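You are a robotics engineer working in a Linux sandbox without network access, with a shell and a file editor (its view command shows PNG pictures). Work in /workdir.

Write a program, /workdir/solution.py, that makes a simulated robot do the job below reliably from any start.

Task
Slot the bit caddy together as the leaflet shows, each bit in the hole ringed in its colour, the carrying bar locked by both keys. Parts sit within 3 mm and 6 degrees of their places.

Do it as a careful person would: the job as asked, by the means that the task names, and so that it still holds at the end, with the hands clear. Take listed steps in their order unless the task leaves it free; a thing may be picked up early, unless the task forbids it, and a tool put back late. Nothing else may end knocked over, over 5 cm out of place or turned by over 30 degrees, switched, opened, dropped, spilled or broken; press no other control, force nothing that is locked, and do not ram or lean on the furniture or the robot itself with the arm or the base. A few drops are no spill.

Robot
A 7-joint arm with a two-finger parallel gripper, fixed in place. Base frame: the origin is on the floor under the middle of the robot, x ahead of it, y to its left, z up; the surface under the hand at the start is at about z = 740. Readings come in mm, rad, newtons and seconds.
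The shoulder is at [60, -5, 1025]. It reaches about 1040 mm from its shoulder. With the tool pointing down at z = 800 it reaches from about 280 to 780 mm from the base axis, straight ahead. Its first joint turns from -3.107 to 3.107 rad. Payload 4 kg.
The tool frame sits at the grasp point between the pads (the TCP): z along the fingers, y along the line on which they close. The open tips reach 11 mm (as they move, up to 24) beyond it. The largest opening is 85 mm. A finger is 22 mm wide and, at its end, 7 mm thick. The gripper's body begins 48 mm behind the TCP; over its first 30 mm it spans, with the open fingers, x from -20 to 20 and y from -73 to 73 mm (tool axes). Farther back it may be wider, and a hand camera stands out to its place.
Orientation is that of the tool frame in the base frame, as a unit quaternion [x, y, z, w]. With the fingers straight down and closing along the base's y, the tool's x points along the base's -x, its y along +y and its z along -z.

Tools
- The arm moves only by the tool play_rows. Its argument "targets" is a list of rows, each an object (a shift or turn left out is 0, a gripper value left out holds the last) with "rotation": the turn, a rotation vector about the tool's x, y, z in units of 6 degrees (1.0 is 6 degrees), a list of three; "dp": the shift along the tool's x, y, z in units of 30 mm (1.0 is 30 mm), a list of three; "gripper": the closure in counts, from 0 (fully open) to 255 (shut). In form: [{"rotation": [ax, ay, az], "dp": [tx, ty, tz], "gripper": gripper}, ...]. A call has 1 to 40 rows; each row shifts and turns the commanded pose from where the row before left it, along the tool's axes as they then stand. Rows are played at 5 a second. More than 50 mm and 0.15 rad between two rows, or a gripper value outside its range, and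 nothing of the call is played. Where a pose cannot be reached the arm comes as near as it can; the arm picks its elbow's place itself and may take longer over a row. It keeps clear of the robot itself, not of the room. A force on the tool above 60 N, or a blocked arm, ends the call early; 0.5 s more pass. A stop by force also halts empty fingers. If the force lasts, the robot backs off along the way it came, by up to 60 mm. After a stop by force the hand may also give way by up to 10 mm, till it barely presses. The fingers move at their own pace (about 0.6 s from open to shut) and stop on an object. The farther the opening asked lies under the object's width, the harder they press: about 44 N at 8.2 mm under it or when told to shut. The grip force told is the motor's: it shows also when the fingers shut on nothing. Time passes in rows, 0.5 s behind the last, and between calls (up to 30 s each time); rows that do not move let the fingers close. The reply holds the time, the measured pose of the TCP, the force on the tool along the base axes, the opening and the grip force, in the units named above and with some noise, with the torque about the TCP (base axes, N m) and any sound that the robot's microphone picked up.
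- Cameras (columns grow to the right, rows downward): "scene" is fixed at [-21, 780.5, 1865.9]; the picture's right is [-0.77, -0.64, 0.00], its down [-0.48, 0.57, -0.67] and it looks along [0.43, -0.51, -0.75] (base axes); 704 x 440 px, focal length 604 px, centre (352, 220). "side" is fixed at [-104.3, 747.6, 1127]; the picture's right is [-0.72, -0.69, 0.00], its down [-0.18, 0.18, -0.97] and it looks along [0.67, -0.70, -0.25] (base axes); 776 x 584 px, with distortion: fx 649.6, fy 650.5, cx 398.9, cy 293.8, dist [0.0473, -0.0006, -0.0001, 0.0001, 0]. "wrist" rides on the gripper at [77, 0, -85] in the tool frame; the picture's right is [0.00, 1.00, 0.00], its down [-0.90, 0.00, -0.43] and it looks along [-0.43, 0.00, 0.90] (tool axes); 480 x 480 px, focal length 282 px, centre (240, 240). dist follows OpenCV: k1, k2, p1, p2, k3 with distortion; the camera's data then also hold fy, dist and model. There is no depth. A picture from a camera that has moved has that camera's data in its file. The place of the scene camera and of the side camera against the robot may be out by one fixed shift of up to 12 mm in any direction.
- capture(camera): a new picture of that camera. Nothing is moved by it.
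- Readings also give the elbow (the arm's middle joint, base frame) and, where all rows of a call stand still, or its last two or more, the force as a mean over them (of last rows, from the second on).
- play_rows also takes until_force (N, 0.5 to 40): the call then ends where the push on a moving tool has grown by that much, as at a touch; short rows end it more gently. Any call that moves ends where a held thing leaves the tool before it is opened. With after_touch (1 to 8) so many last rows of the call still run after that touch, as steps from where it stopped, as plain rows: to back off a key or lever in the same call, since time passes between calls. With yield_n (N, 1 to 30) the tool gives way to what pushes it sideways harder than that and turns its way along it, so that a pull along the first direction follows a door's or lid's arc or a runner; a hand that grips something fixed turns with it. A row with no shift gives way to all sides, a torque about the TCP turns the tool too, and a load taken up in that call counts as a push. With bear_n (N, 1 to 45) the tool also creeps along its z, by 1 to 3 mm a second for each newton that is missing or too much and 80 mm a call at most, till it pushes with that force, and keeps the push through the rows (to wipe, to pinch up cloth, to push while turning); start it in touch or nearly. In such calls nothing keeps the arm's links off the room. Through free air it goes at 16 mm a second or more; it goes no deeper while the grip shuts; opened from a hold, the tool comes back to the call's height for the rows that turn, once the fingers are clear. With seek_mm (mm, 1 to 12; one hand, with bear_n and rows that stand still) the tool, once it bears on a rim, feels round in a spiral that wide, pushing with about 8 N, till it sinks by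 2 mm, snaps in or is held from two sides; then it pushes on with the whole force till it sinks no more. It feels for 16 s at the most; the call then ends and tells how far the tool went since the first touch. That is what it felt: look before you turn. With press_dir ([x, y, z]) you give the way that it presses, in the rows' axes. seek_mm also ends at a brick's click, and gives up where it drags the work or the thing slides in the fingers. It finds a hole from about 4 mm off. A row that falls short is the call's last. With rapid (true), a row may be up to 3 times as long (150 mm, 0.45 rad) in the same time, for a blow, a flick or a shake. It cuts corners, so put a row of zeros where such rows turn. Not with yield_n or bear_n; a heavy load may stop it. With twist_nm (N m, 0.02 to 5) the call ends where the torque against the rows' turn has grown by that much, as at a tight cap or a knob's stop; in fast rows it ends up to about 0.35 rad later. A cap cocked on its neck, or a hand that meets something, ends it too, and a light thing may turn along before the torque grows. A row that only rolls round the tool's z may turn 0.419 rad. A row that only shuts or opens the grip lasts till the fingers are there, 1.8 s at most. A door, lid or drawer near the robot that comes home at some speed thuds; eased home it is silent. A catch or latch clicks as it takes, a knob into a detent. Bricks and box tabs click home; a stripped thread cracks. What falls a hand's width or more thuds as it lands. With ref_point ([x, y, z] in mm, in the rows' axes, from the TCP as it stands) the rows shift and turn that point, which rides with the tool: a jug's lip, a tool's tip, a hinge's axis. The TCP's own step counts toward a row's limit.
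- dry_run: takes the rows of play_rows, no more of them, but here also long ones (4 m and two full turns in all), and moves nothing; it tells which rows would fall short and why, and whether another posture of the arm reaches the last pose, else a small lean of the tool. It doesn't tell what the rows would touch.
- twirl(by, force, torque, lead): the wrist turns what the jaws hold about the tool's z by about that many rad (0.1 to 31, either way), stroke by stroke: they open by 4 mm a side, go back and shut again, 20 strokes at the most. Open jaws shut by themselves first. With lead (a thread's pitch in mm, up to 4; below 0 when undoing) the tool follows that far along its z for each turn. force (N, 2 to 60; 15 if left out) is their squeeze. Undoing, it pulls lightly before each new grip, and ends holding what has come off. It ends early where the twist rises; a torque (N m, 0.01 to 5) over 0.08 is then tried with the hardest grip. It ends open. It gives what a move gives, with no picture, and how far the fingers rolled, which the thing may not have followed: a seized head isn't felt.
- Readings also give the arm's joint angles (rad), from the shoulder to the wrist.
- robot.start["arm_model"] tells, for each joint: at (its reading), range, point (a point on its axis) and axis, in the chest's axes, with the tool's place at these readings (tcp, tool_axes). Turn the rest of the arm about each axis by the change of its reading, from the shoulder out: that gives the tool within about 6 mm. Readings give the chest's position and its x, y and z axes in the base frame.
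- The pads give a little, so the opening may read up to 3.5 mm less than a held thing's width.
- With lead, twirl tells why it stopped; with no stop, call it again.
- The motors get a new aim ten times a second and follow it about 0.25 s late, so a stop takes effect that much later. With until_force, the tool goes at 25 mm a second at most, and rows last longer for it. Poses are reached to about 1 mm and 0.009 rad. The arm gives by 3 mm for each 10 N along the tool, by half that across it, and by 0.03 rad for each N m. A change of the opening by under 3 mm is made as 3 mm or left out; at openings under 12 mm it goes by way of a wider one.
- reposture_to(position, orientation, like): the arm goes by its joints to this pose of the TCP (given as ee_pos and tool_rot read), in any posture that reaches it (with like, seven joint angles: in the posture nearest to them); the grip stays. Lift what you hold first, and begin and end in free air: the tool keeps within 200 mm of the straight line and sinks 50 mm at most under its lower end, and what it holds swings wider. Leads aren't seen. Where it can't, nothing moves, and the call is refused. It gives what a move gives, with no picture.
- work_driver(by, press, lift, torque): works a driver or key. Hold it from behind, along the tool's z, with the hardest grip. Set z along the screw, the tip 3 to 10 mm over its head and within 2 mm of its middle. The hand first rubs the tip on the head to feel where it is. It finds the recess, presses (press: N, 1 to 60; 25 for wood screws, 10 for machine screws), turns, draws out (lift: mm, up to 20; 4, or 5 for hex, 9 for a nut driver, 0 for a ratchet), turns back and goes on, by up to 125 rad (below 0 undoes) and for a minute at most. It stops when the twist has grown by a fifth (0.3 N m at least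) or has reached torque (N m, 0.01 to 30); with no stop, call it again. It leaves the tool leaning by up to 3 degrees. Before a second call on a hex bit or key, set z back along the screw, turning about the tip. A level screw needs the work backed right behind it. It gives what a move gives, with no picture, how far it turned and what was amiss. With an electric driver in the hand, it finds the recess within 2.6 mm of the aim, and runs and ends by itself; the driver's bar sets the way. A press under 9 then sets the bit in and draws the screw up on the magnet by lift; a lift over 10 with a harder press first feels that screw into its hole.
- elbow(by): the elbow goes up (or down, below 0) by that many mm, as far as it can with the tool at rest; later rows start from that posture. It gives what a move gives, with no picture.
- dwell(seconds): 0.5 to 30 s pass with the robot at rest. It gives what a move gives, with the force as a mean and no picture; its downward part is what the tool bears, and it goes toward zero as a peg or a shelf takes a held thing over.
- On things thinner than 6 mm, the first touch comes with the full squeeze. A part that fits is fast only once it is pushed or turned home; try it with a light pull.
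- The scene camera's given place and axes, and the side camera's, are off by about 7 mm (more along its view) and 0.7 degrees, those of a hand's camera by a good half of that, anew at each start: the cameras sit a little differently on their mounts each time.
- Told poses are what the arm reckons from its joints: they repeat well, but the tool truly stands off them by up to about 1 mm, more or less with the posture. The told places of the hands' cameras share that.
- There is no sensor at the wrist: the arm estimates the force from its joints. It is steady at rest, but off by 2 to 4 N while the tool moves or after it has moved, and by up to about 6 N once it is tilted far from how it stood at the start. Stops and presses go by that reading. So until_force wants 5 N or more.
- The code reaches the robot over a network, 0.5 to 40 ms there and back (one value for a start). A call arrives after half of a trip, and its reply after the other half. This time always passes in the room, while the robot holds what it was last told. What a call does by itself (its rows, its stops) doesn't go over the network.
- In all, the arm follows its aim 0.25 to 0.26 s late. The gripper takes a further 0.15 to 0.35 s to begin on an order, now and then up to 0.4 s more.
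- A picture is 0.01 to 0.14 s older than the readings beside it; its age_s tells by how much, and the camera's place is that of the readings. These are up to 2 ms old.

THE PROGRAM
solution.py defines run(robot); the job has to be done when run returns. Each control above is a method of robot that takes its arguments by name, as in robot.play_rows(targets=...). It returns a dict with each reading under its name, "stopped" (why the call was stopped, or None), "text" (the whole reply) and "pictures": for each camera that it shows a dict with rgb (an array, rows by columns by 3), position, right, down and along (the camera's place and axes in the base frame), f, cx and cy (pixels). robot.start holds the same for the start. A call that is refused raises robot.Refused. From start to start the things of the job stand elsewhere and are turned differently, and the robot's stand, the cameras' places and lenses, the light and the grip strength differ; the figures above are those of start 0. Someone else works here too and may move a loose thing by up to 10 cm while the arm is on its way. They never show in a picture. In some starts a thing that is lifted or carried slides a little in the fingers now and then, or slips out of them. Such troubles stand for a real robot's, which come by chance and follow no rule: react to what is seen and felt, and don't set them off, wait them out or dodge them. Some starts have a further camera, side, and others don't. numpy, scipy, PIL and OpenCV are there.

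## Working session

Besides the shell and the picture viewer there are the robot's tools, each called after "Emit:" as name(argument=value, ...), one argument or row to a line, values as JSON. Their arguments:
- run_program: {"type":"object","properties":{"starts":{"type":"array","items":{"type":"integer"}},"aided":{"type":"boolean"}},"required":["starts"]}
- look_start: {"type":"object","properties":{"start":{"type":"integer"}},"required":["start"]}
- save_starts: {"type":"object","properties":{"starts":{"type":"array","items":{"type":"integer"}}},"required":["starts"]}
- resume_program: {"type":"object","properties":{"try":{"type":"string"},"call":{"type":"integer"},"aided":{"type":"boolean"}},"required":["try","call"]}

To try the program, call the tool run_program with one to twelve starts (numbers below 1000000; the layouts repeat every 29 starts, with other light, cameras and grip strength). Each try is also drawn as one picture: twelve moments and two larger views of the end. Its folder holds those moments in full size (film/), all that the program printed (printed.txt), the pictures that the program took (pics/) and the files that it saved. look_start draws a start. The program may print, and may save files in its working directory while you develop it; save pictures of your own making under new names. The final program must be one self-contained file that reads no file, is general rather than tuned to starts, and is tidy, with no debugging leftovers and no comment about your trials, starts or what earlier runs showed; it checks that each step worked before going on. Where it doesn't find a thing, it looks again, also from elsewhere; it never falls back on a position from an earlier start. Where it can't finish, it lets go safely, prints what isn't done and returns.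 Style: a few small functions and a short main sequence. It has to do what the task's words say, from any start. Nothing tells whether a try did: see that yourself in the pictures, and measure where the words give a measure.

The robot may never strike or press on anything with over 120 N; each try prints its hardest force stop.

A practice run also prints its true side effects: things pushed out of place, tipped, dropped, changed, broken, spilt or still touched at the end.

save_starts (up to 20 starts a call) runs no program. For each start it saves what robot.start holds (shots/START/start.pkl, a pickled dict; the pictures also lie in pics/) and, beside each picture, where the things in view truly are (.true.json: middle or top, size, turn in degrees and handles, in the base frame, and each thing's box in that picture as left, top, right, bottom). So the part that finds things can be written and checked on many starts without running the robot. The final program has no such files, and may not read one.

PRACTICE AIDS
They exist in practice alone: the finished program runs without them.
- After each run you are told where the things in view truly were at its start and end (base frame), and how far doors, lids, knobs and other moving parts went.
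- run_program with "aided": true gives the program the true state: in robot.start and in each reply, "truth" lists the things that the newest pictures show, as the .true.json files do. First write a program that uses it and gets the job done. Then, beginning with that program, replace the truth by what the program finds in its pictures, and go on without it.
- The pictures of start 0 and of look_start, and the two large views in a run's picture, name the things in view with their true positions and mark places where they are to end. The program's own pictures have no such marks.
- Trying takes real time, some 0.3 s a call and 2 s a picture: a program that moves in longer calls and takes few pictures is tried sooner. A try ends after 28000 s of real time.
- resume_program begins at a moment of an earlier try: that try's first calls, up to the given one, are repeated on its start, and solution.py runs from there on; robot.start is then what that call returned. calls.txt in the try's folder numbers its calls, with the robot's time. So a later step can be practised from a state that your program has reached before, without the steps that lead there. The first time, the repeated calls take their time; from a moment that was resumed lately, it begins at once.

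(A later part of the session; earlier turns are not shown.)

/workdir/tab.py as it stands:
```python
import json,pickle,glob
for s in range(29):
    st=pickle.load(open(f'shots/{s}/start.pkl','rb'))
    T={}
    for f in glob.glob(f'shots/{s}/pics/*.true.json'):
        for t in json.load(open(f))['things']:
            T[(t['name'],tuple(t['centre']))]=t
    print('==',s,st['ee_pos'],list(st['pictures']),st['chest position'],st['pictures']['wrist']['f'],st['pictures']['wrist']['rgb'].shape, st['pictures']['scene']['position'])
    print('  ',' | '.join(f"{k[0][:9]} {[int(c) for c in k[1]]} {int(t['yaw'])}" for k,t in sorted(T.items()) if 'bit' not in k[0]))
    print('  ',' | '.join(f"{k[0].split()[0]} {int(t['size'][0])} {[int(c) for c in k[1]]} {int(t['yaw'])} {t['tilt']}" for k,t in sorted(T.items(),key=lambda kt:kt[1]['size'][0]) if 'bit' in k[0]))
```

View /workdir/pics/sheet0.png

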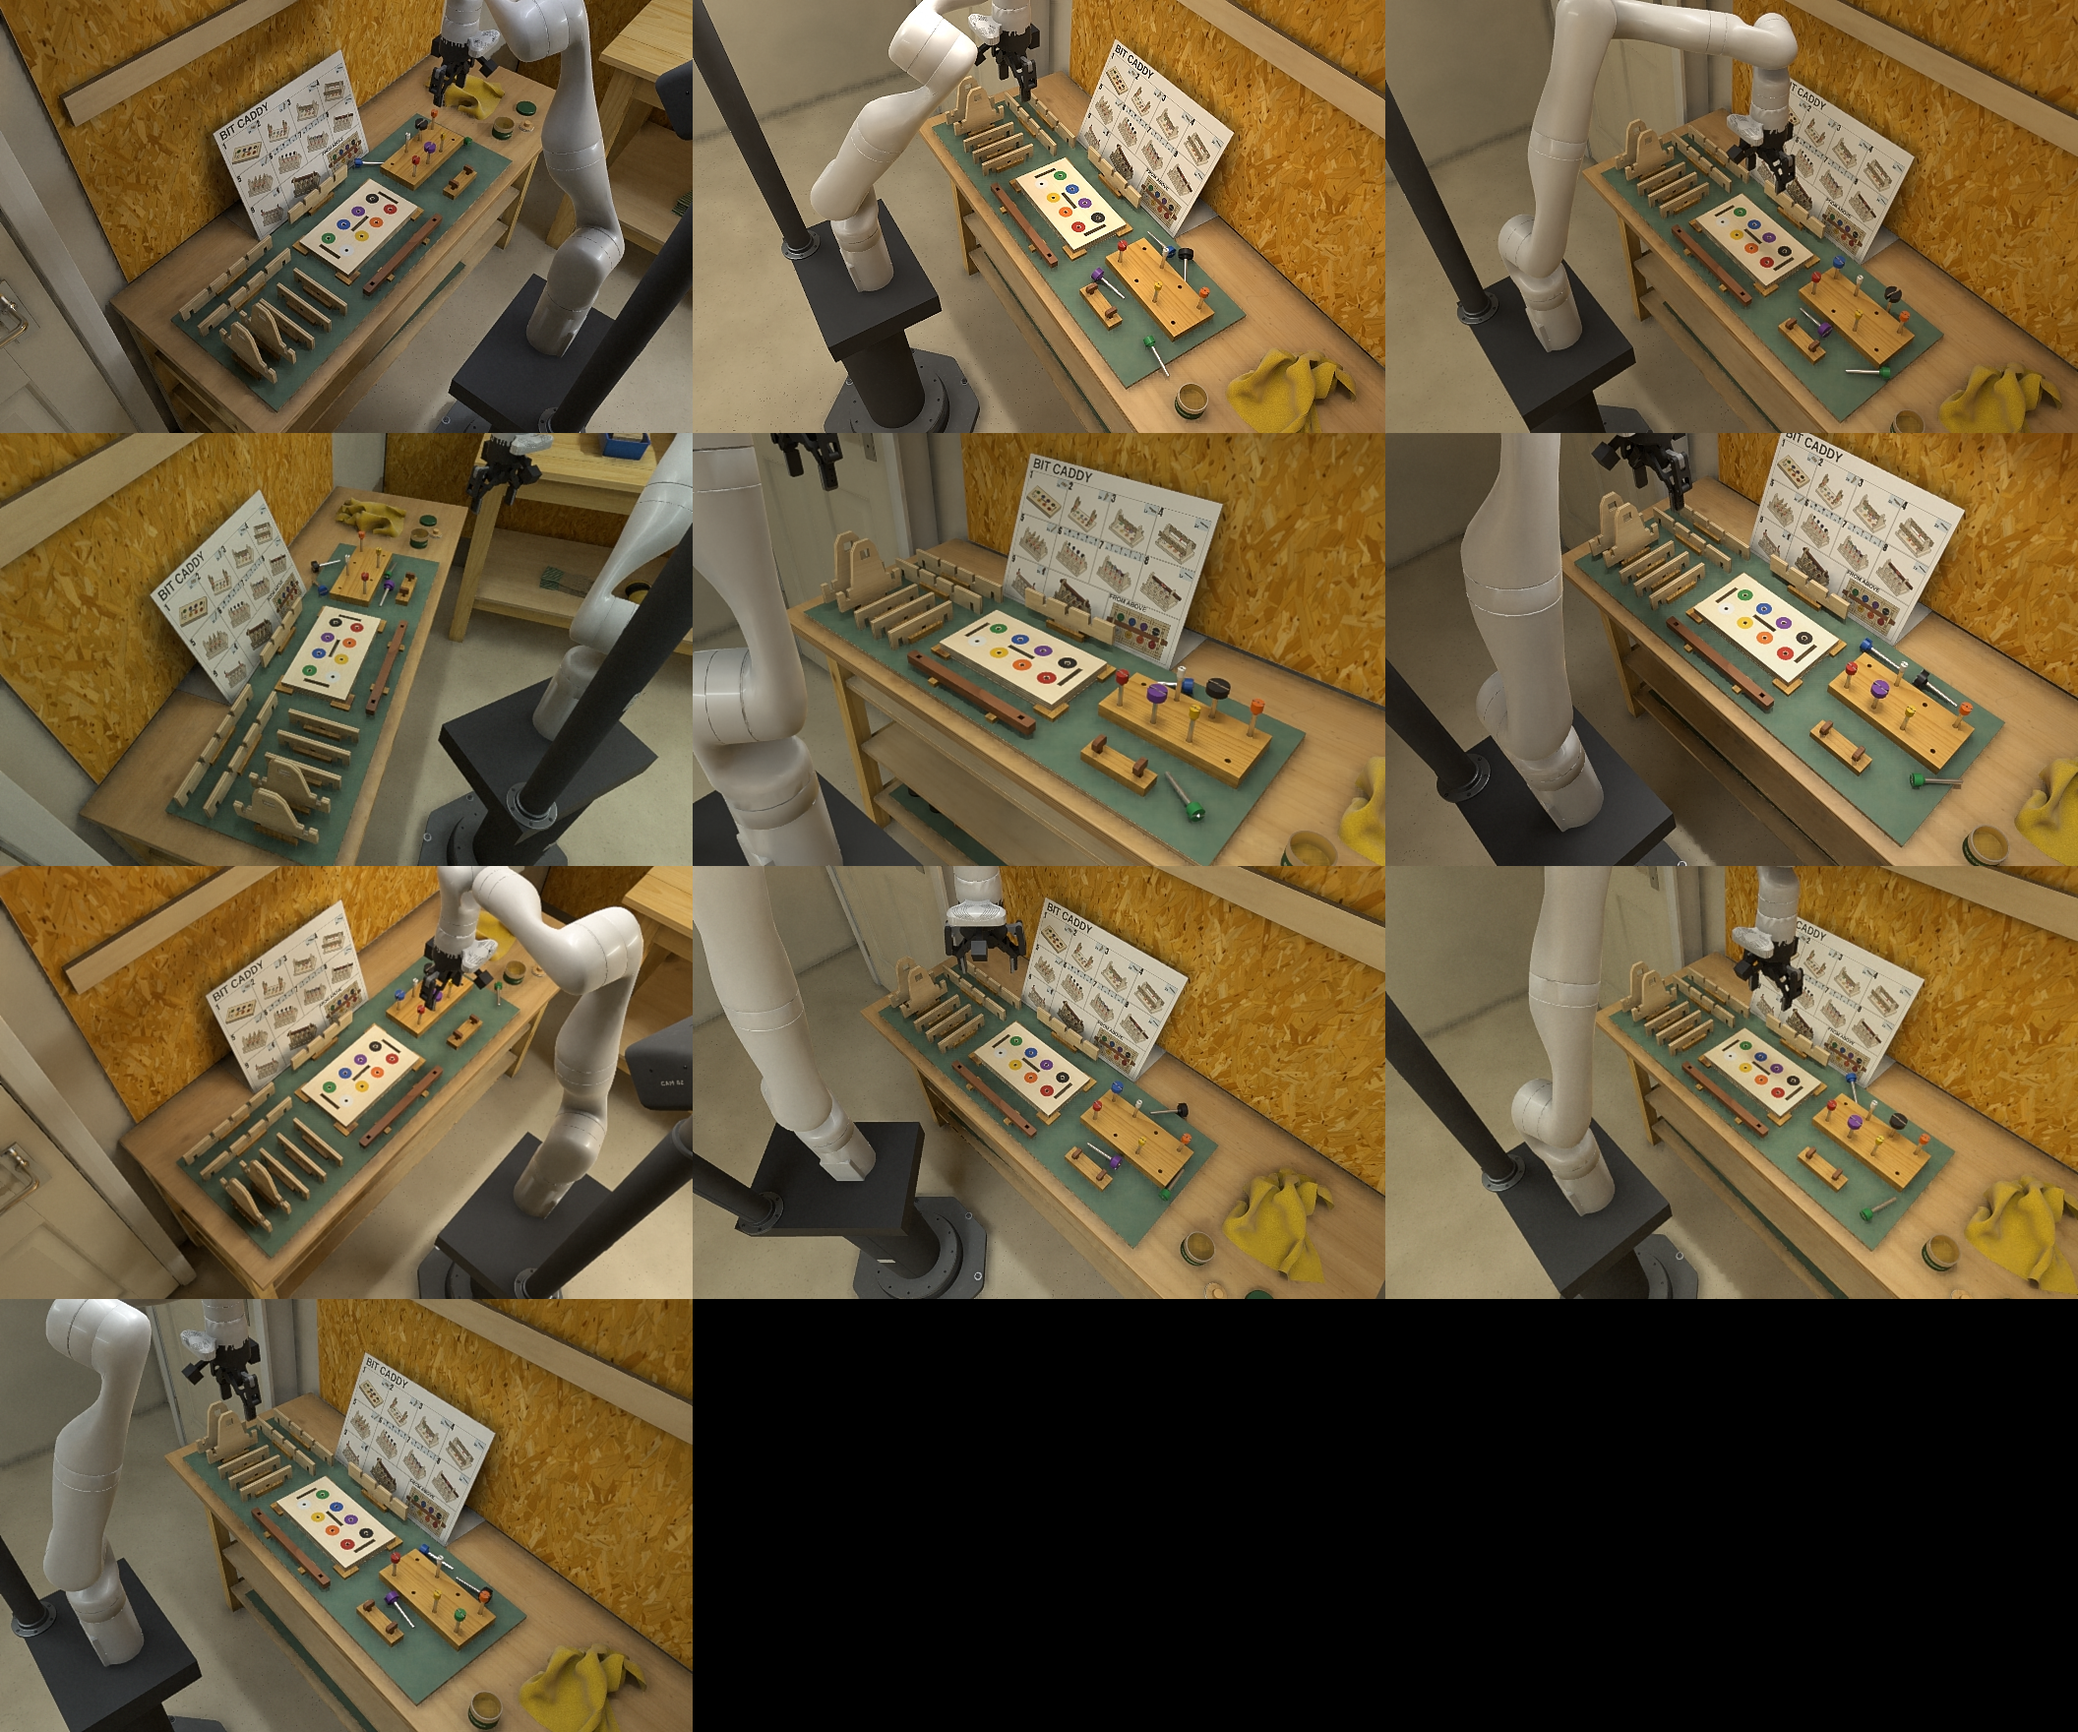

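View /workdir/pics/sheet1.png

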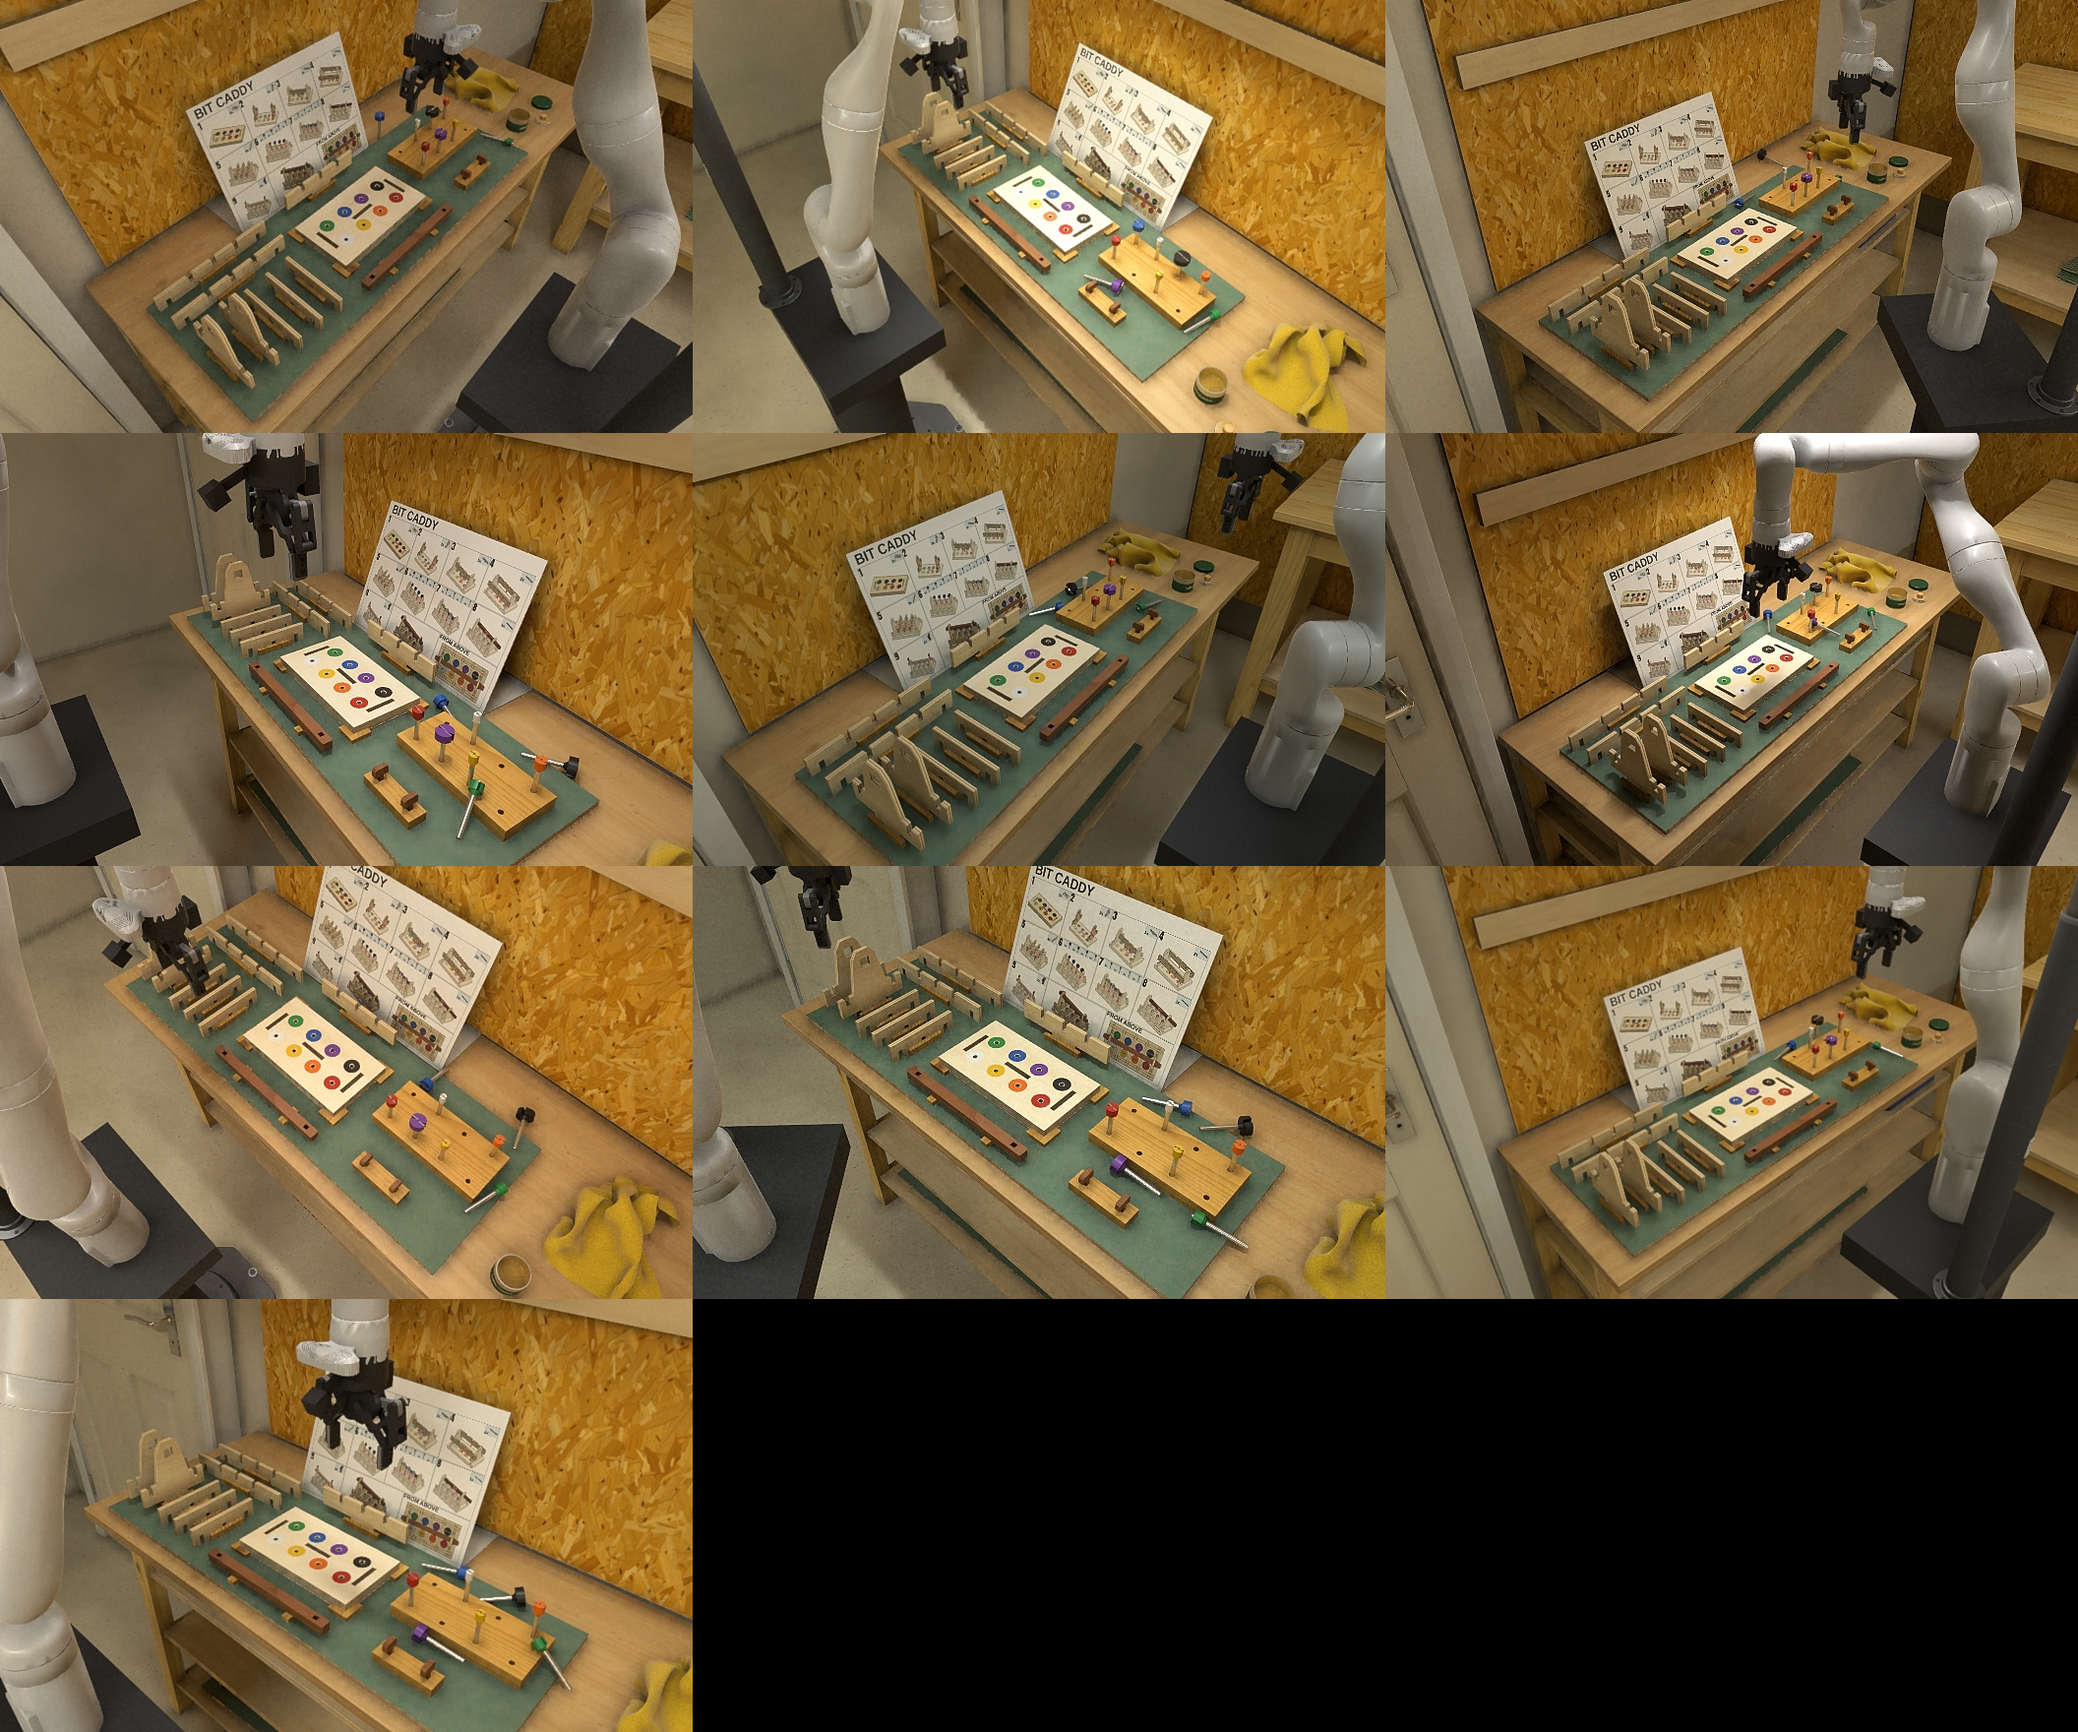

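View /workdir/pics/sheet2.png

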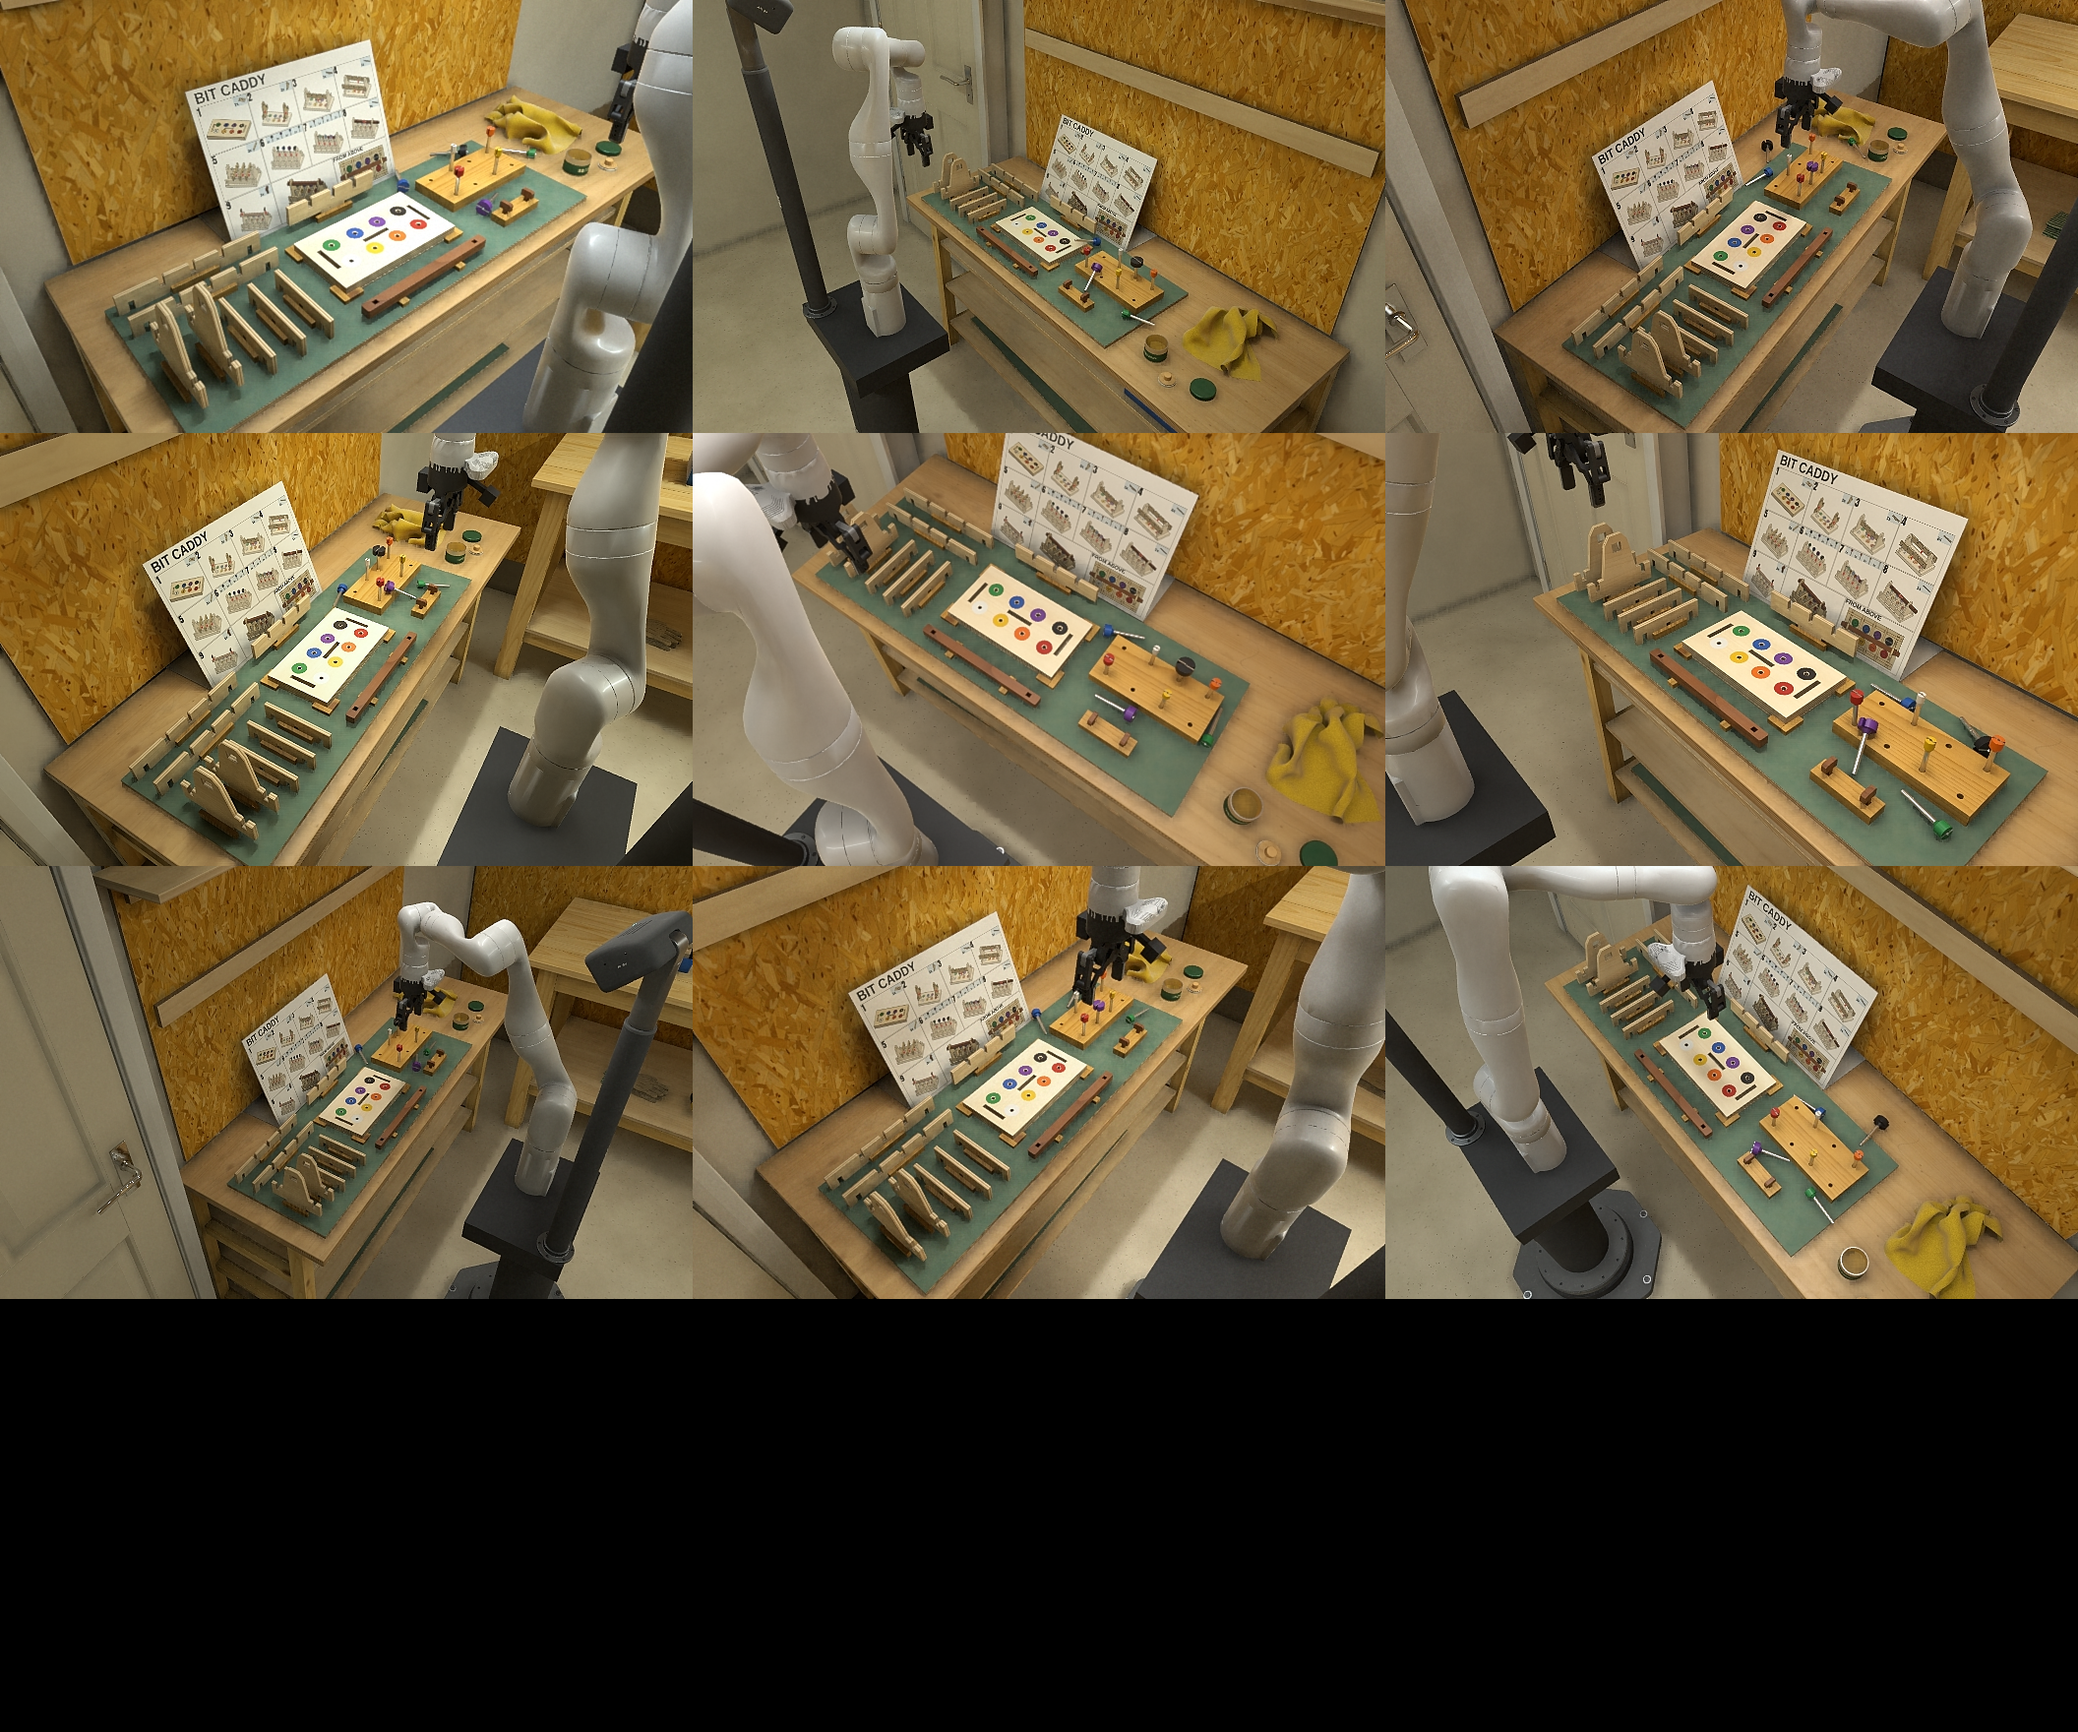

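```bash
mkdir -p /workdir/dev; cd /workdir
cat > dev/base.py <<'E'
import numpy as np, cv2, pickle
from scipy.spatial.transform import Rotation as Rot
DOWN = np.diag([-1., 1., -1.])
def rz(d): return Rot.from_euler('z', d, degrees=True).as_matrix()
def ry(d): return Rot.from_euler('y', d, degrees=True).as_matrix()
def rx(d): return Rot.from_euler('x', d, degrees=True).as_matrix()
class Arm:
    def __init__(s, robot):
        s.robot = robot; s.take(robot.start); s.n = 0
    def take(s, r):
        s.r = r; s.p = np.array(r['ee_pos'], float); s.R = Rot.from_quat(r['tool_rot']).as_matrix(); return r
    def rows(s, p, R, step=45., turn=0.14, p0=None, R0=None):
        p0 = s.p if p0 is None else p0; R0 = s.R if R0 is None else R0
        rv = Rot.from_matrix(R0.T @ R).as_rotvec()
        n = int(max(1, np.ceil(np.linalg.norm(p - p0) / step), np.ceil(np.linalg.norm(rv) / turn)))
        out = []
        for i in range(n):
            Ri = R0 @ Rot.from_rotvec(rv * i / n).as_matrix()
            out.append({'dp': (Ri.T @ (p - p0) / n / 30).tolist(), 'rotation': (rv / n / np.radians(6)).tolist()})
        return out
    def go(s, p, R=None, step=45., grip=None, **kw):
        p = np.array(p, float); R = s.R if R is None else R
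        rows = s.rows(p, R, step)
        if grip is not None: rows[0]['gripper'] = grip
        while rows:
            s.take(s.robot.play_rows(targets=rows[:40], **kw)); rows = rows[40:]
        print('go', np.round(p, 1), 'err', np.round(s.p - p, 2), np.round(np.degrees(Rot.from_matrix(s.R @ R.T).as_rotvec()), 2), s.r['stopped'], 'F', s.r['wrist_force'], 't', s.r['time'])
        return s.r
    def grip(s, g):
        s.take(s.robot.play_rows(targets=[{'gripper': g}])); print('grip', g, s.r['width'], s.r['grasp_force'], s.r['time'])
    def snap(s, name, cam='wrist'):
        r = s.robot.capture(camera=cam); pic = r['pictures'][cam]
        pickle.dump({'pic': pic, 'p': s.p, 'R': s.R, 'r': {k: v for k, v in r.items() if k != 'pictures'}}, open(f'{name}.pkl', 'wb'))
        return pic
E
cat dev/base.py > solution.py; cat >> solution.py <<'E'
def run(robot):
    a = Arm(robot)
    T = ry(-42) @ DOWN
    a.go([600, 35, 1050], DOWN); print(a.r['text']); print(a.r.keys(), a.r['pictures'].keys())
    a.snap('top0')
    a.go([600, 35, 1000], T); a.snap('leaf0')
    k = 0
    for z, x in ((1030, 740), (950, 715), (890, 690)):
        for y in (-70, 35, 140):
            a.go([x, y, z], T); a.snap(f'leaf_{k}'); k += 1
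    a.go([560, 35, 1000], DOWN)
    a.go([570, 35, 900], DOWN); a.snap('plate')
E
```

```text
(no output)
```

Emit:
run_program(
  starts=[0],
  aided=true,
)

```text
start 0: the program ran to its end; ended at 24 s after 25 calls; force stops 0; side effects: none; picture: runs/004_start0/film.png
truly, at the start (base frame, mm): gable end middle [495.0, 460.0, 826.0], turned 0.0 degrees; long side rail middle [620.0, 345.0, 772.0], turned -90.0 degrees; gable end middle [495.0, 405.0, 826.0], turned 0.0 degrees; long side rail middle [680.0, 345.0, 772.0], turned -90.0 degrees; tenoned rail middle [683.0, 35.0, 782.0], turned -90.0 degrees; cross divider middle [495.0, 350.0, 772.0], turned 0.0 degrees; cross divider middle [495.0, 297.0, 772.0], turned 0.0 degrees; cross divider middle [495.0, 244.0, 772.0], turned 0.0 degrees; white boring bit middle [615.0, -244.0, 795.0], turned -90.0 degrees; yellow boring bit middle [545.0, -306.0, 795.0], turned -90.0 degrees; orange boring bit middle [615.0, -368.0, 795.0], turned -90.0 degrees; red boring bit middle [545.0, -182.0, 795.0], turned -90.0 degrees; green boring bit middle [552.0, -408.0, 760.0], turned -100.0 degrees; blue boring bit middle [670.0, -160.0, 761.0], turned 137.0 degrees; purple boring bit middle [545.0, -244.0, 795.0], turned -90.0 degrees; black boring bit middle [615.0, -306.0, 795.0], turned -90.0 degrees
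truly, at the end (base frame, mm): gable end middle [495.0, 460.0, 826.0], turned 0.0 degrees; long side rail middle [620.0, 345.0, 772.0], turned -90.0 degrees; gable end middle [495.0, 405.0, 826.0], turned 0.0 degrees; long side rail middle [680.0, 345.0, 772.0], turned -90.0 degrees; tenoned rail middle [683.0, 35.0, 782.0], turned -90.0 degrees; cross divider middle [495.0, 350.0, 772.0], turned 0.0 degrees; cross divider middle [495.0, 297.0, 772.0], turned 0.0 degrees; cross divider middle [495.0, 244.0, 772.0], turned 0.0 degrees; white boring bit middle [615.0, -244.0, 795.0], turned -90.0 degrees; yellow boring bit middle [545.0, -306.0, 795.0], turned -90.0 degrees; orange boring bit middle [615.0, -368.0, 795.0], turned -90.0 degrees; red boring bit middle [545.0, -182.0, 795.0], turned -90.0 degrees; green boring bit middle [552.0, -408.0, 760.0], turned -100.0 degrees; blue boring bit middle [670.0, -160.0, 761.0], turned 137.0 degrees; purple boring bit middle [545.0, -244.0, 795.0], turned -90.0 degrees; black boring bit middle [615.0, -306.0, 795.0], turned -90.0 degrees
go [ 600.   35. 1050.] err [-0.5 -1.1 -0.3] [-0.11  0.    0.  ] None F [1.6, -0.7, -1.8] t 2.7
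time: 2.7
ee_pos: [599.5, 33.9, 1049.7]
tool_rot: [0.0, 1.0, -0.001, 0.0]
wrist_force: [1.6, -0.7, -1.8]
moment: [0.17, 0.26, 0.08]
width: 85.1
grasp_force: 0.0
joint angles: [0.363, 0.602, 0.606, 1.082, -0.328, 1.545, -2.978]
elbow: [288.0, 80.1, 1368.9]
joints allow a turn about the tool's z of: [0.175, -6.283]
chest position: [0.1, 0.1, 1024.6]
chest axes: [[1.0, 0.0, 0.0], [0.0, 1.0, 0.0], [0.0, 0.0, 1.0]]
dict_keys(['stopped', 'text', 'time', 'ee_pos', 'tool_rot', 'wrist_force', 'moment', 'width', 'grasp_force', 'joint angles', 'elbow', "joints allow a turn about the tool's z of", 'chest position', 'chest axes', 'truth', 'pictures']) dict_keys([])
go [ 600.   35. 1000.] err [ 0.5  1.1 -0.1] [ 0.4   0.06 -0.09] None F [1.0, -1.3, -0.9] t 5.4
go [ 740.  -70. 1030.] err [-0.3  0.7  1. ] [-0.21 -0.09 -0.08] None F [0.0, -0.4, -1.6] t 7.5
go [ 740.   35. 1030.] err [ 0.2 -1.2 -0.5] [ 0.   -0.09  0.  ] None F [0.1, -0.1, -1.5] t 9.4
go [ 740.  140. 1030.] err [-0.6  0.5  0.3] [-0.11  0.27 -0.04] None F [0.0, -0.1, -0.9] t 10.8
go [715. -70. 950.] err [ 0.2 -0.2 -0.5] [ 0.17 -0.09  0.19] None F [2.0, 0.3, -0.4] t 12.5
go [715.  35. 950.] err [0.7 1.3 0.4] [ 0.04 -0.09 -0.11] None F [0.9, 0.9, -0.5] t 13.9
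go [715. 140. 950.] err [-0.4 -0.9  0. ] [ 0.04 -0.09 -0.11] None F [0.9, -1.8, 1.0] t 15.8
go [690. -70. 890.] err [0.7 0.8 0.9] [0.07 0.16 0.15] None F [1.0, -0.2, -0.2] t 17.6
go [690.  35. 890.] err [-0.5 -0.9 -1.4] [-0.21 -0.09 -0.08] None F [-0.3, -0.7, -1.4] t 18.7
go [690. 140. 890.] err [0.2 0.4 1. ] [-0.11 -0.09 -0.04] None F [2.9, -1.1, -0.6] t 19.9
go [ 560.   35. 1000.] err [ 0.  -0.2 -0.1] [0.46 0.23 0.46] None F [1.2, -0.3, -1.7] t 22.5
go [570.  35. 900.] err [ 0.8 -0.4 -0.1] [-0.34  0.23 -0.23] None F [1.0, 0.0, -0.8] t 23.6
```

```bash
cd /workdir; ls runs/004_start0 runs/004_start0/*/ | head -70; cat runs/004_start0/calls.txt | head -5; cat > dev/sheet.py <<'E'
import sys,pickle,cv2,numpy as np
def load(f): return pickle.load(open(f,'rb'))
def sheet(files,out,cols=3,rot=False,scale=1):
    ims=[]
    for f in files:
        im=(load(f)['pic']['rgb'] if f.endswith('pkl') else cv2.imread(f)[:,:,::-1]).copy()
        if rot: im=im[::-1,::-1].copy()
        im=cv2.resize(im,None,fx=scale,fy=scale,interpolation=cv2.INTER_CUBIC)
        cv2.putText(im,f.split('/')[-1][:-4],(4,14),0,0.5,(255,0,255),1)
        ims.append(im)
    h=max(i.shape[0] for i in ims);w=max(i.shape[1] for i in ims)
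    W=np.zeros((h*((len(ims)+cols-1)//cols),w*cols,3),np.uint8)
    for i,im in enumerate(ims): W[h*(i//cols):h*(i//cols)+im.shape[0],w*(i%cols):w*(i%cols)+im.shape[1]]=im
    cv2.imwrite(out,W[:,:,::-1])
if __name__=='__main__':
    sheet(sys.argv[5:],sys.argv[1],int(sys.argv[2]),int(sys.argv[3]),float(sys.argv[4]))
E
python3 dev/sheet.py pics/a.png 3 1 1.3 runs/004_start0/leaf_{2,1,0,5,4,3,8,7,6}.pkl
```

```text
runs/004_start0:
calls.txt
film
film.png
leaf0.pkl
leaf_0.pkl
leaf_1.pkl
leaf_2.pkl
leaf_3.pkl
leaf_4.pkl
leaf_5.pkl
leaf_6.pkl
leaf_7.pkl
leaf_8.pkl
pics
plate.pkl
printed.txt
solution.py
top0.pkl

runs/004_start0/film/:
00_0s.png
01_0s.png
02_5s.png
03_5s.png
04_11s.png
05_11s.png
06_16s.png
07_16s.png
08_23s.png
09_23s.png
10_24s.png
11_24s.png

runs/004_start0/pics/:
000_scene.json
000_scene.png
000_side.json
000_side.png
000_wrist.json
000_wrist.png
002_wrist.json
002_wrist.png
005_wrist.json
005_wrist.png
007_wrist.json
007_wrist.png
009_wrist.json
009_wrist.png
012_wrist.json
012_wrist.png
014_wrist.json
014_wrist.png
016_wrist.json
016_wrist.png
019_wrist.json
019_wrist.png
021_wrist.json
021_wrist.png
023_wrist.json
023_wrist.png
025_wrist.json
025_wrist.png
029_wrist.json
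029_wrist.png
1 2.7 s play_rows
2 2.7 s capture
3 5.4 s play_rows
4 5.5 s capture
5 7.5 s play_rows
```

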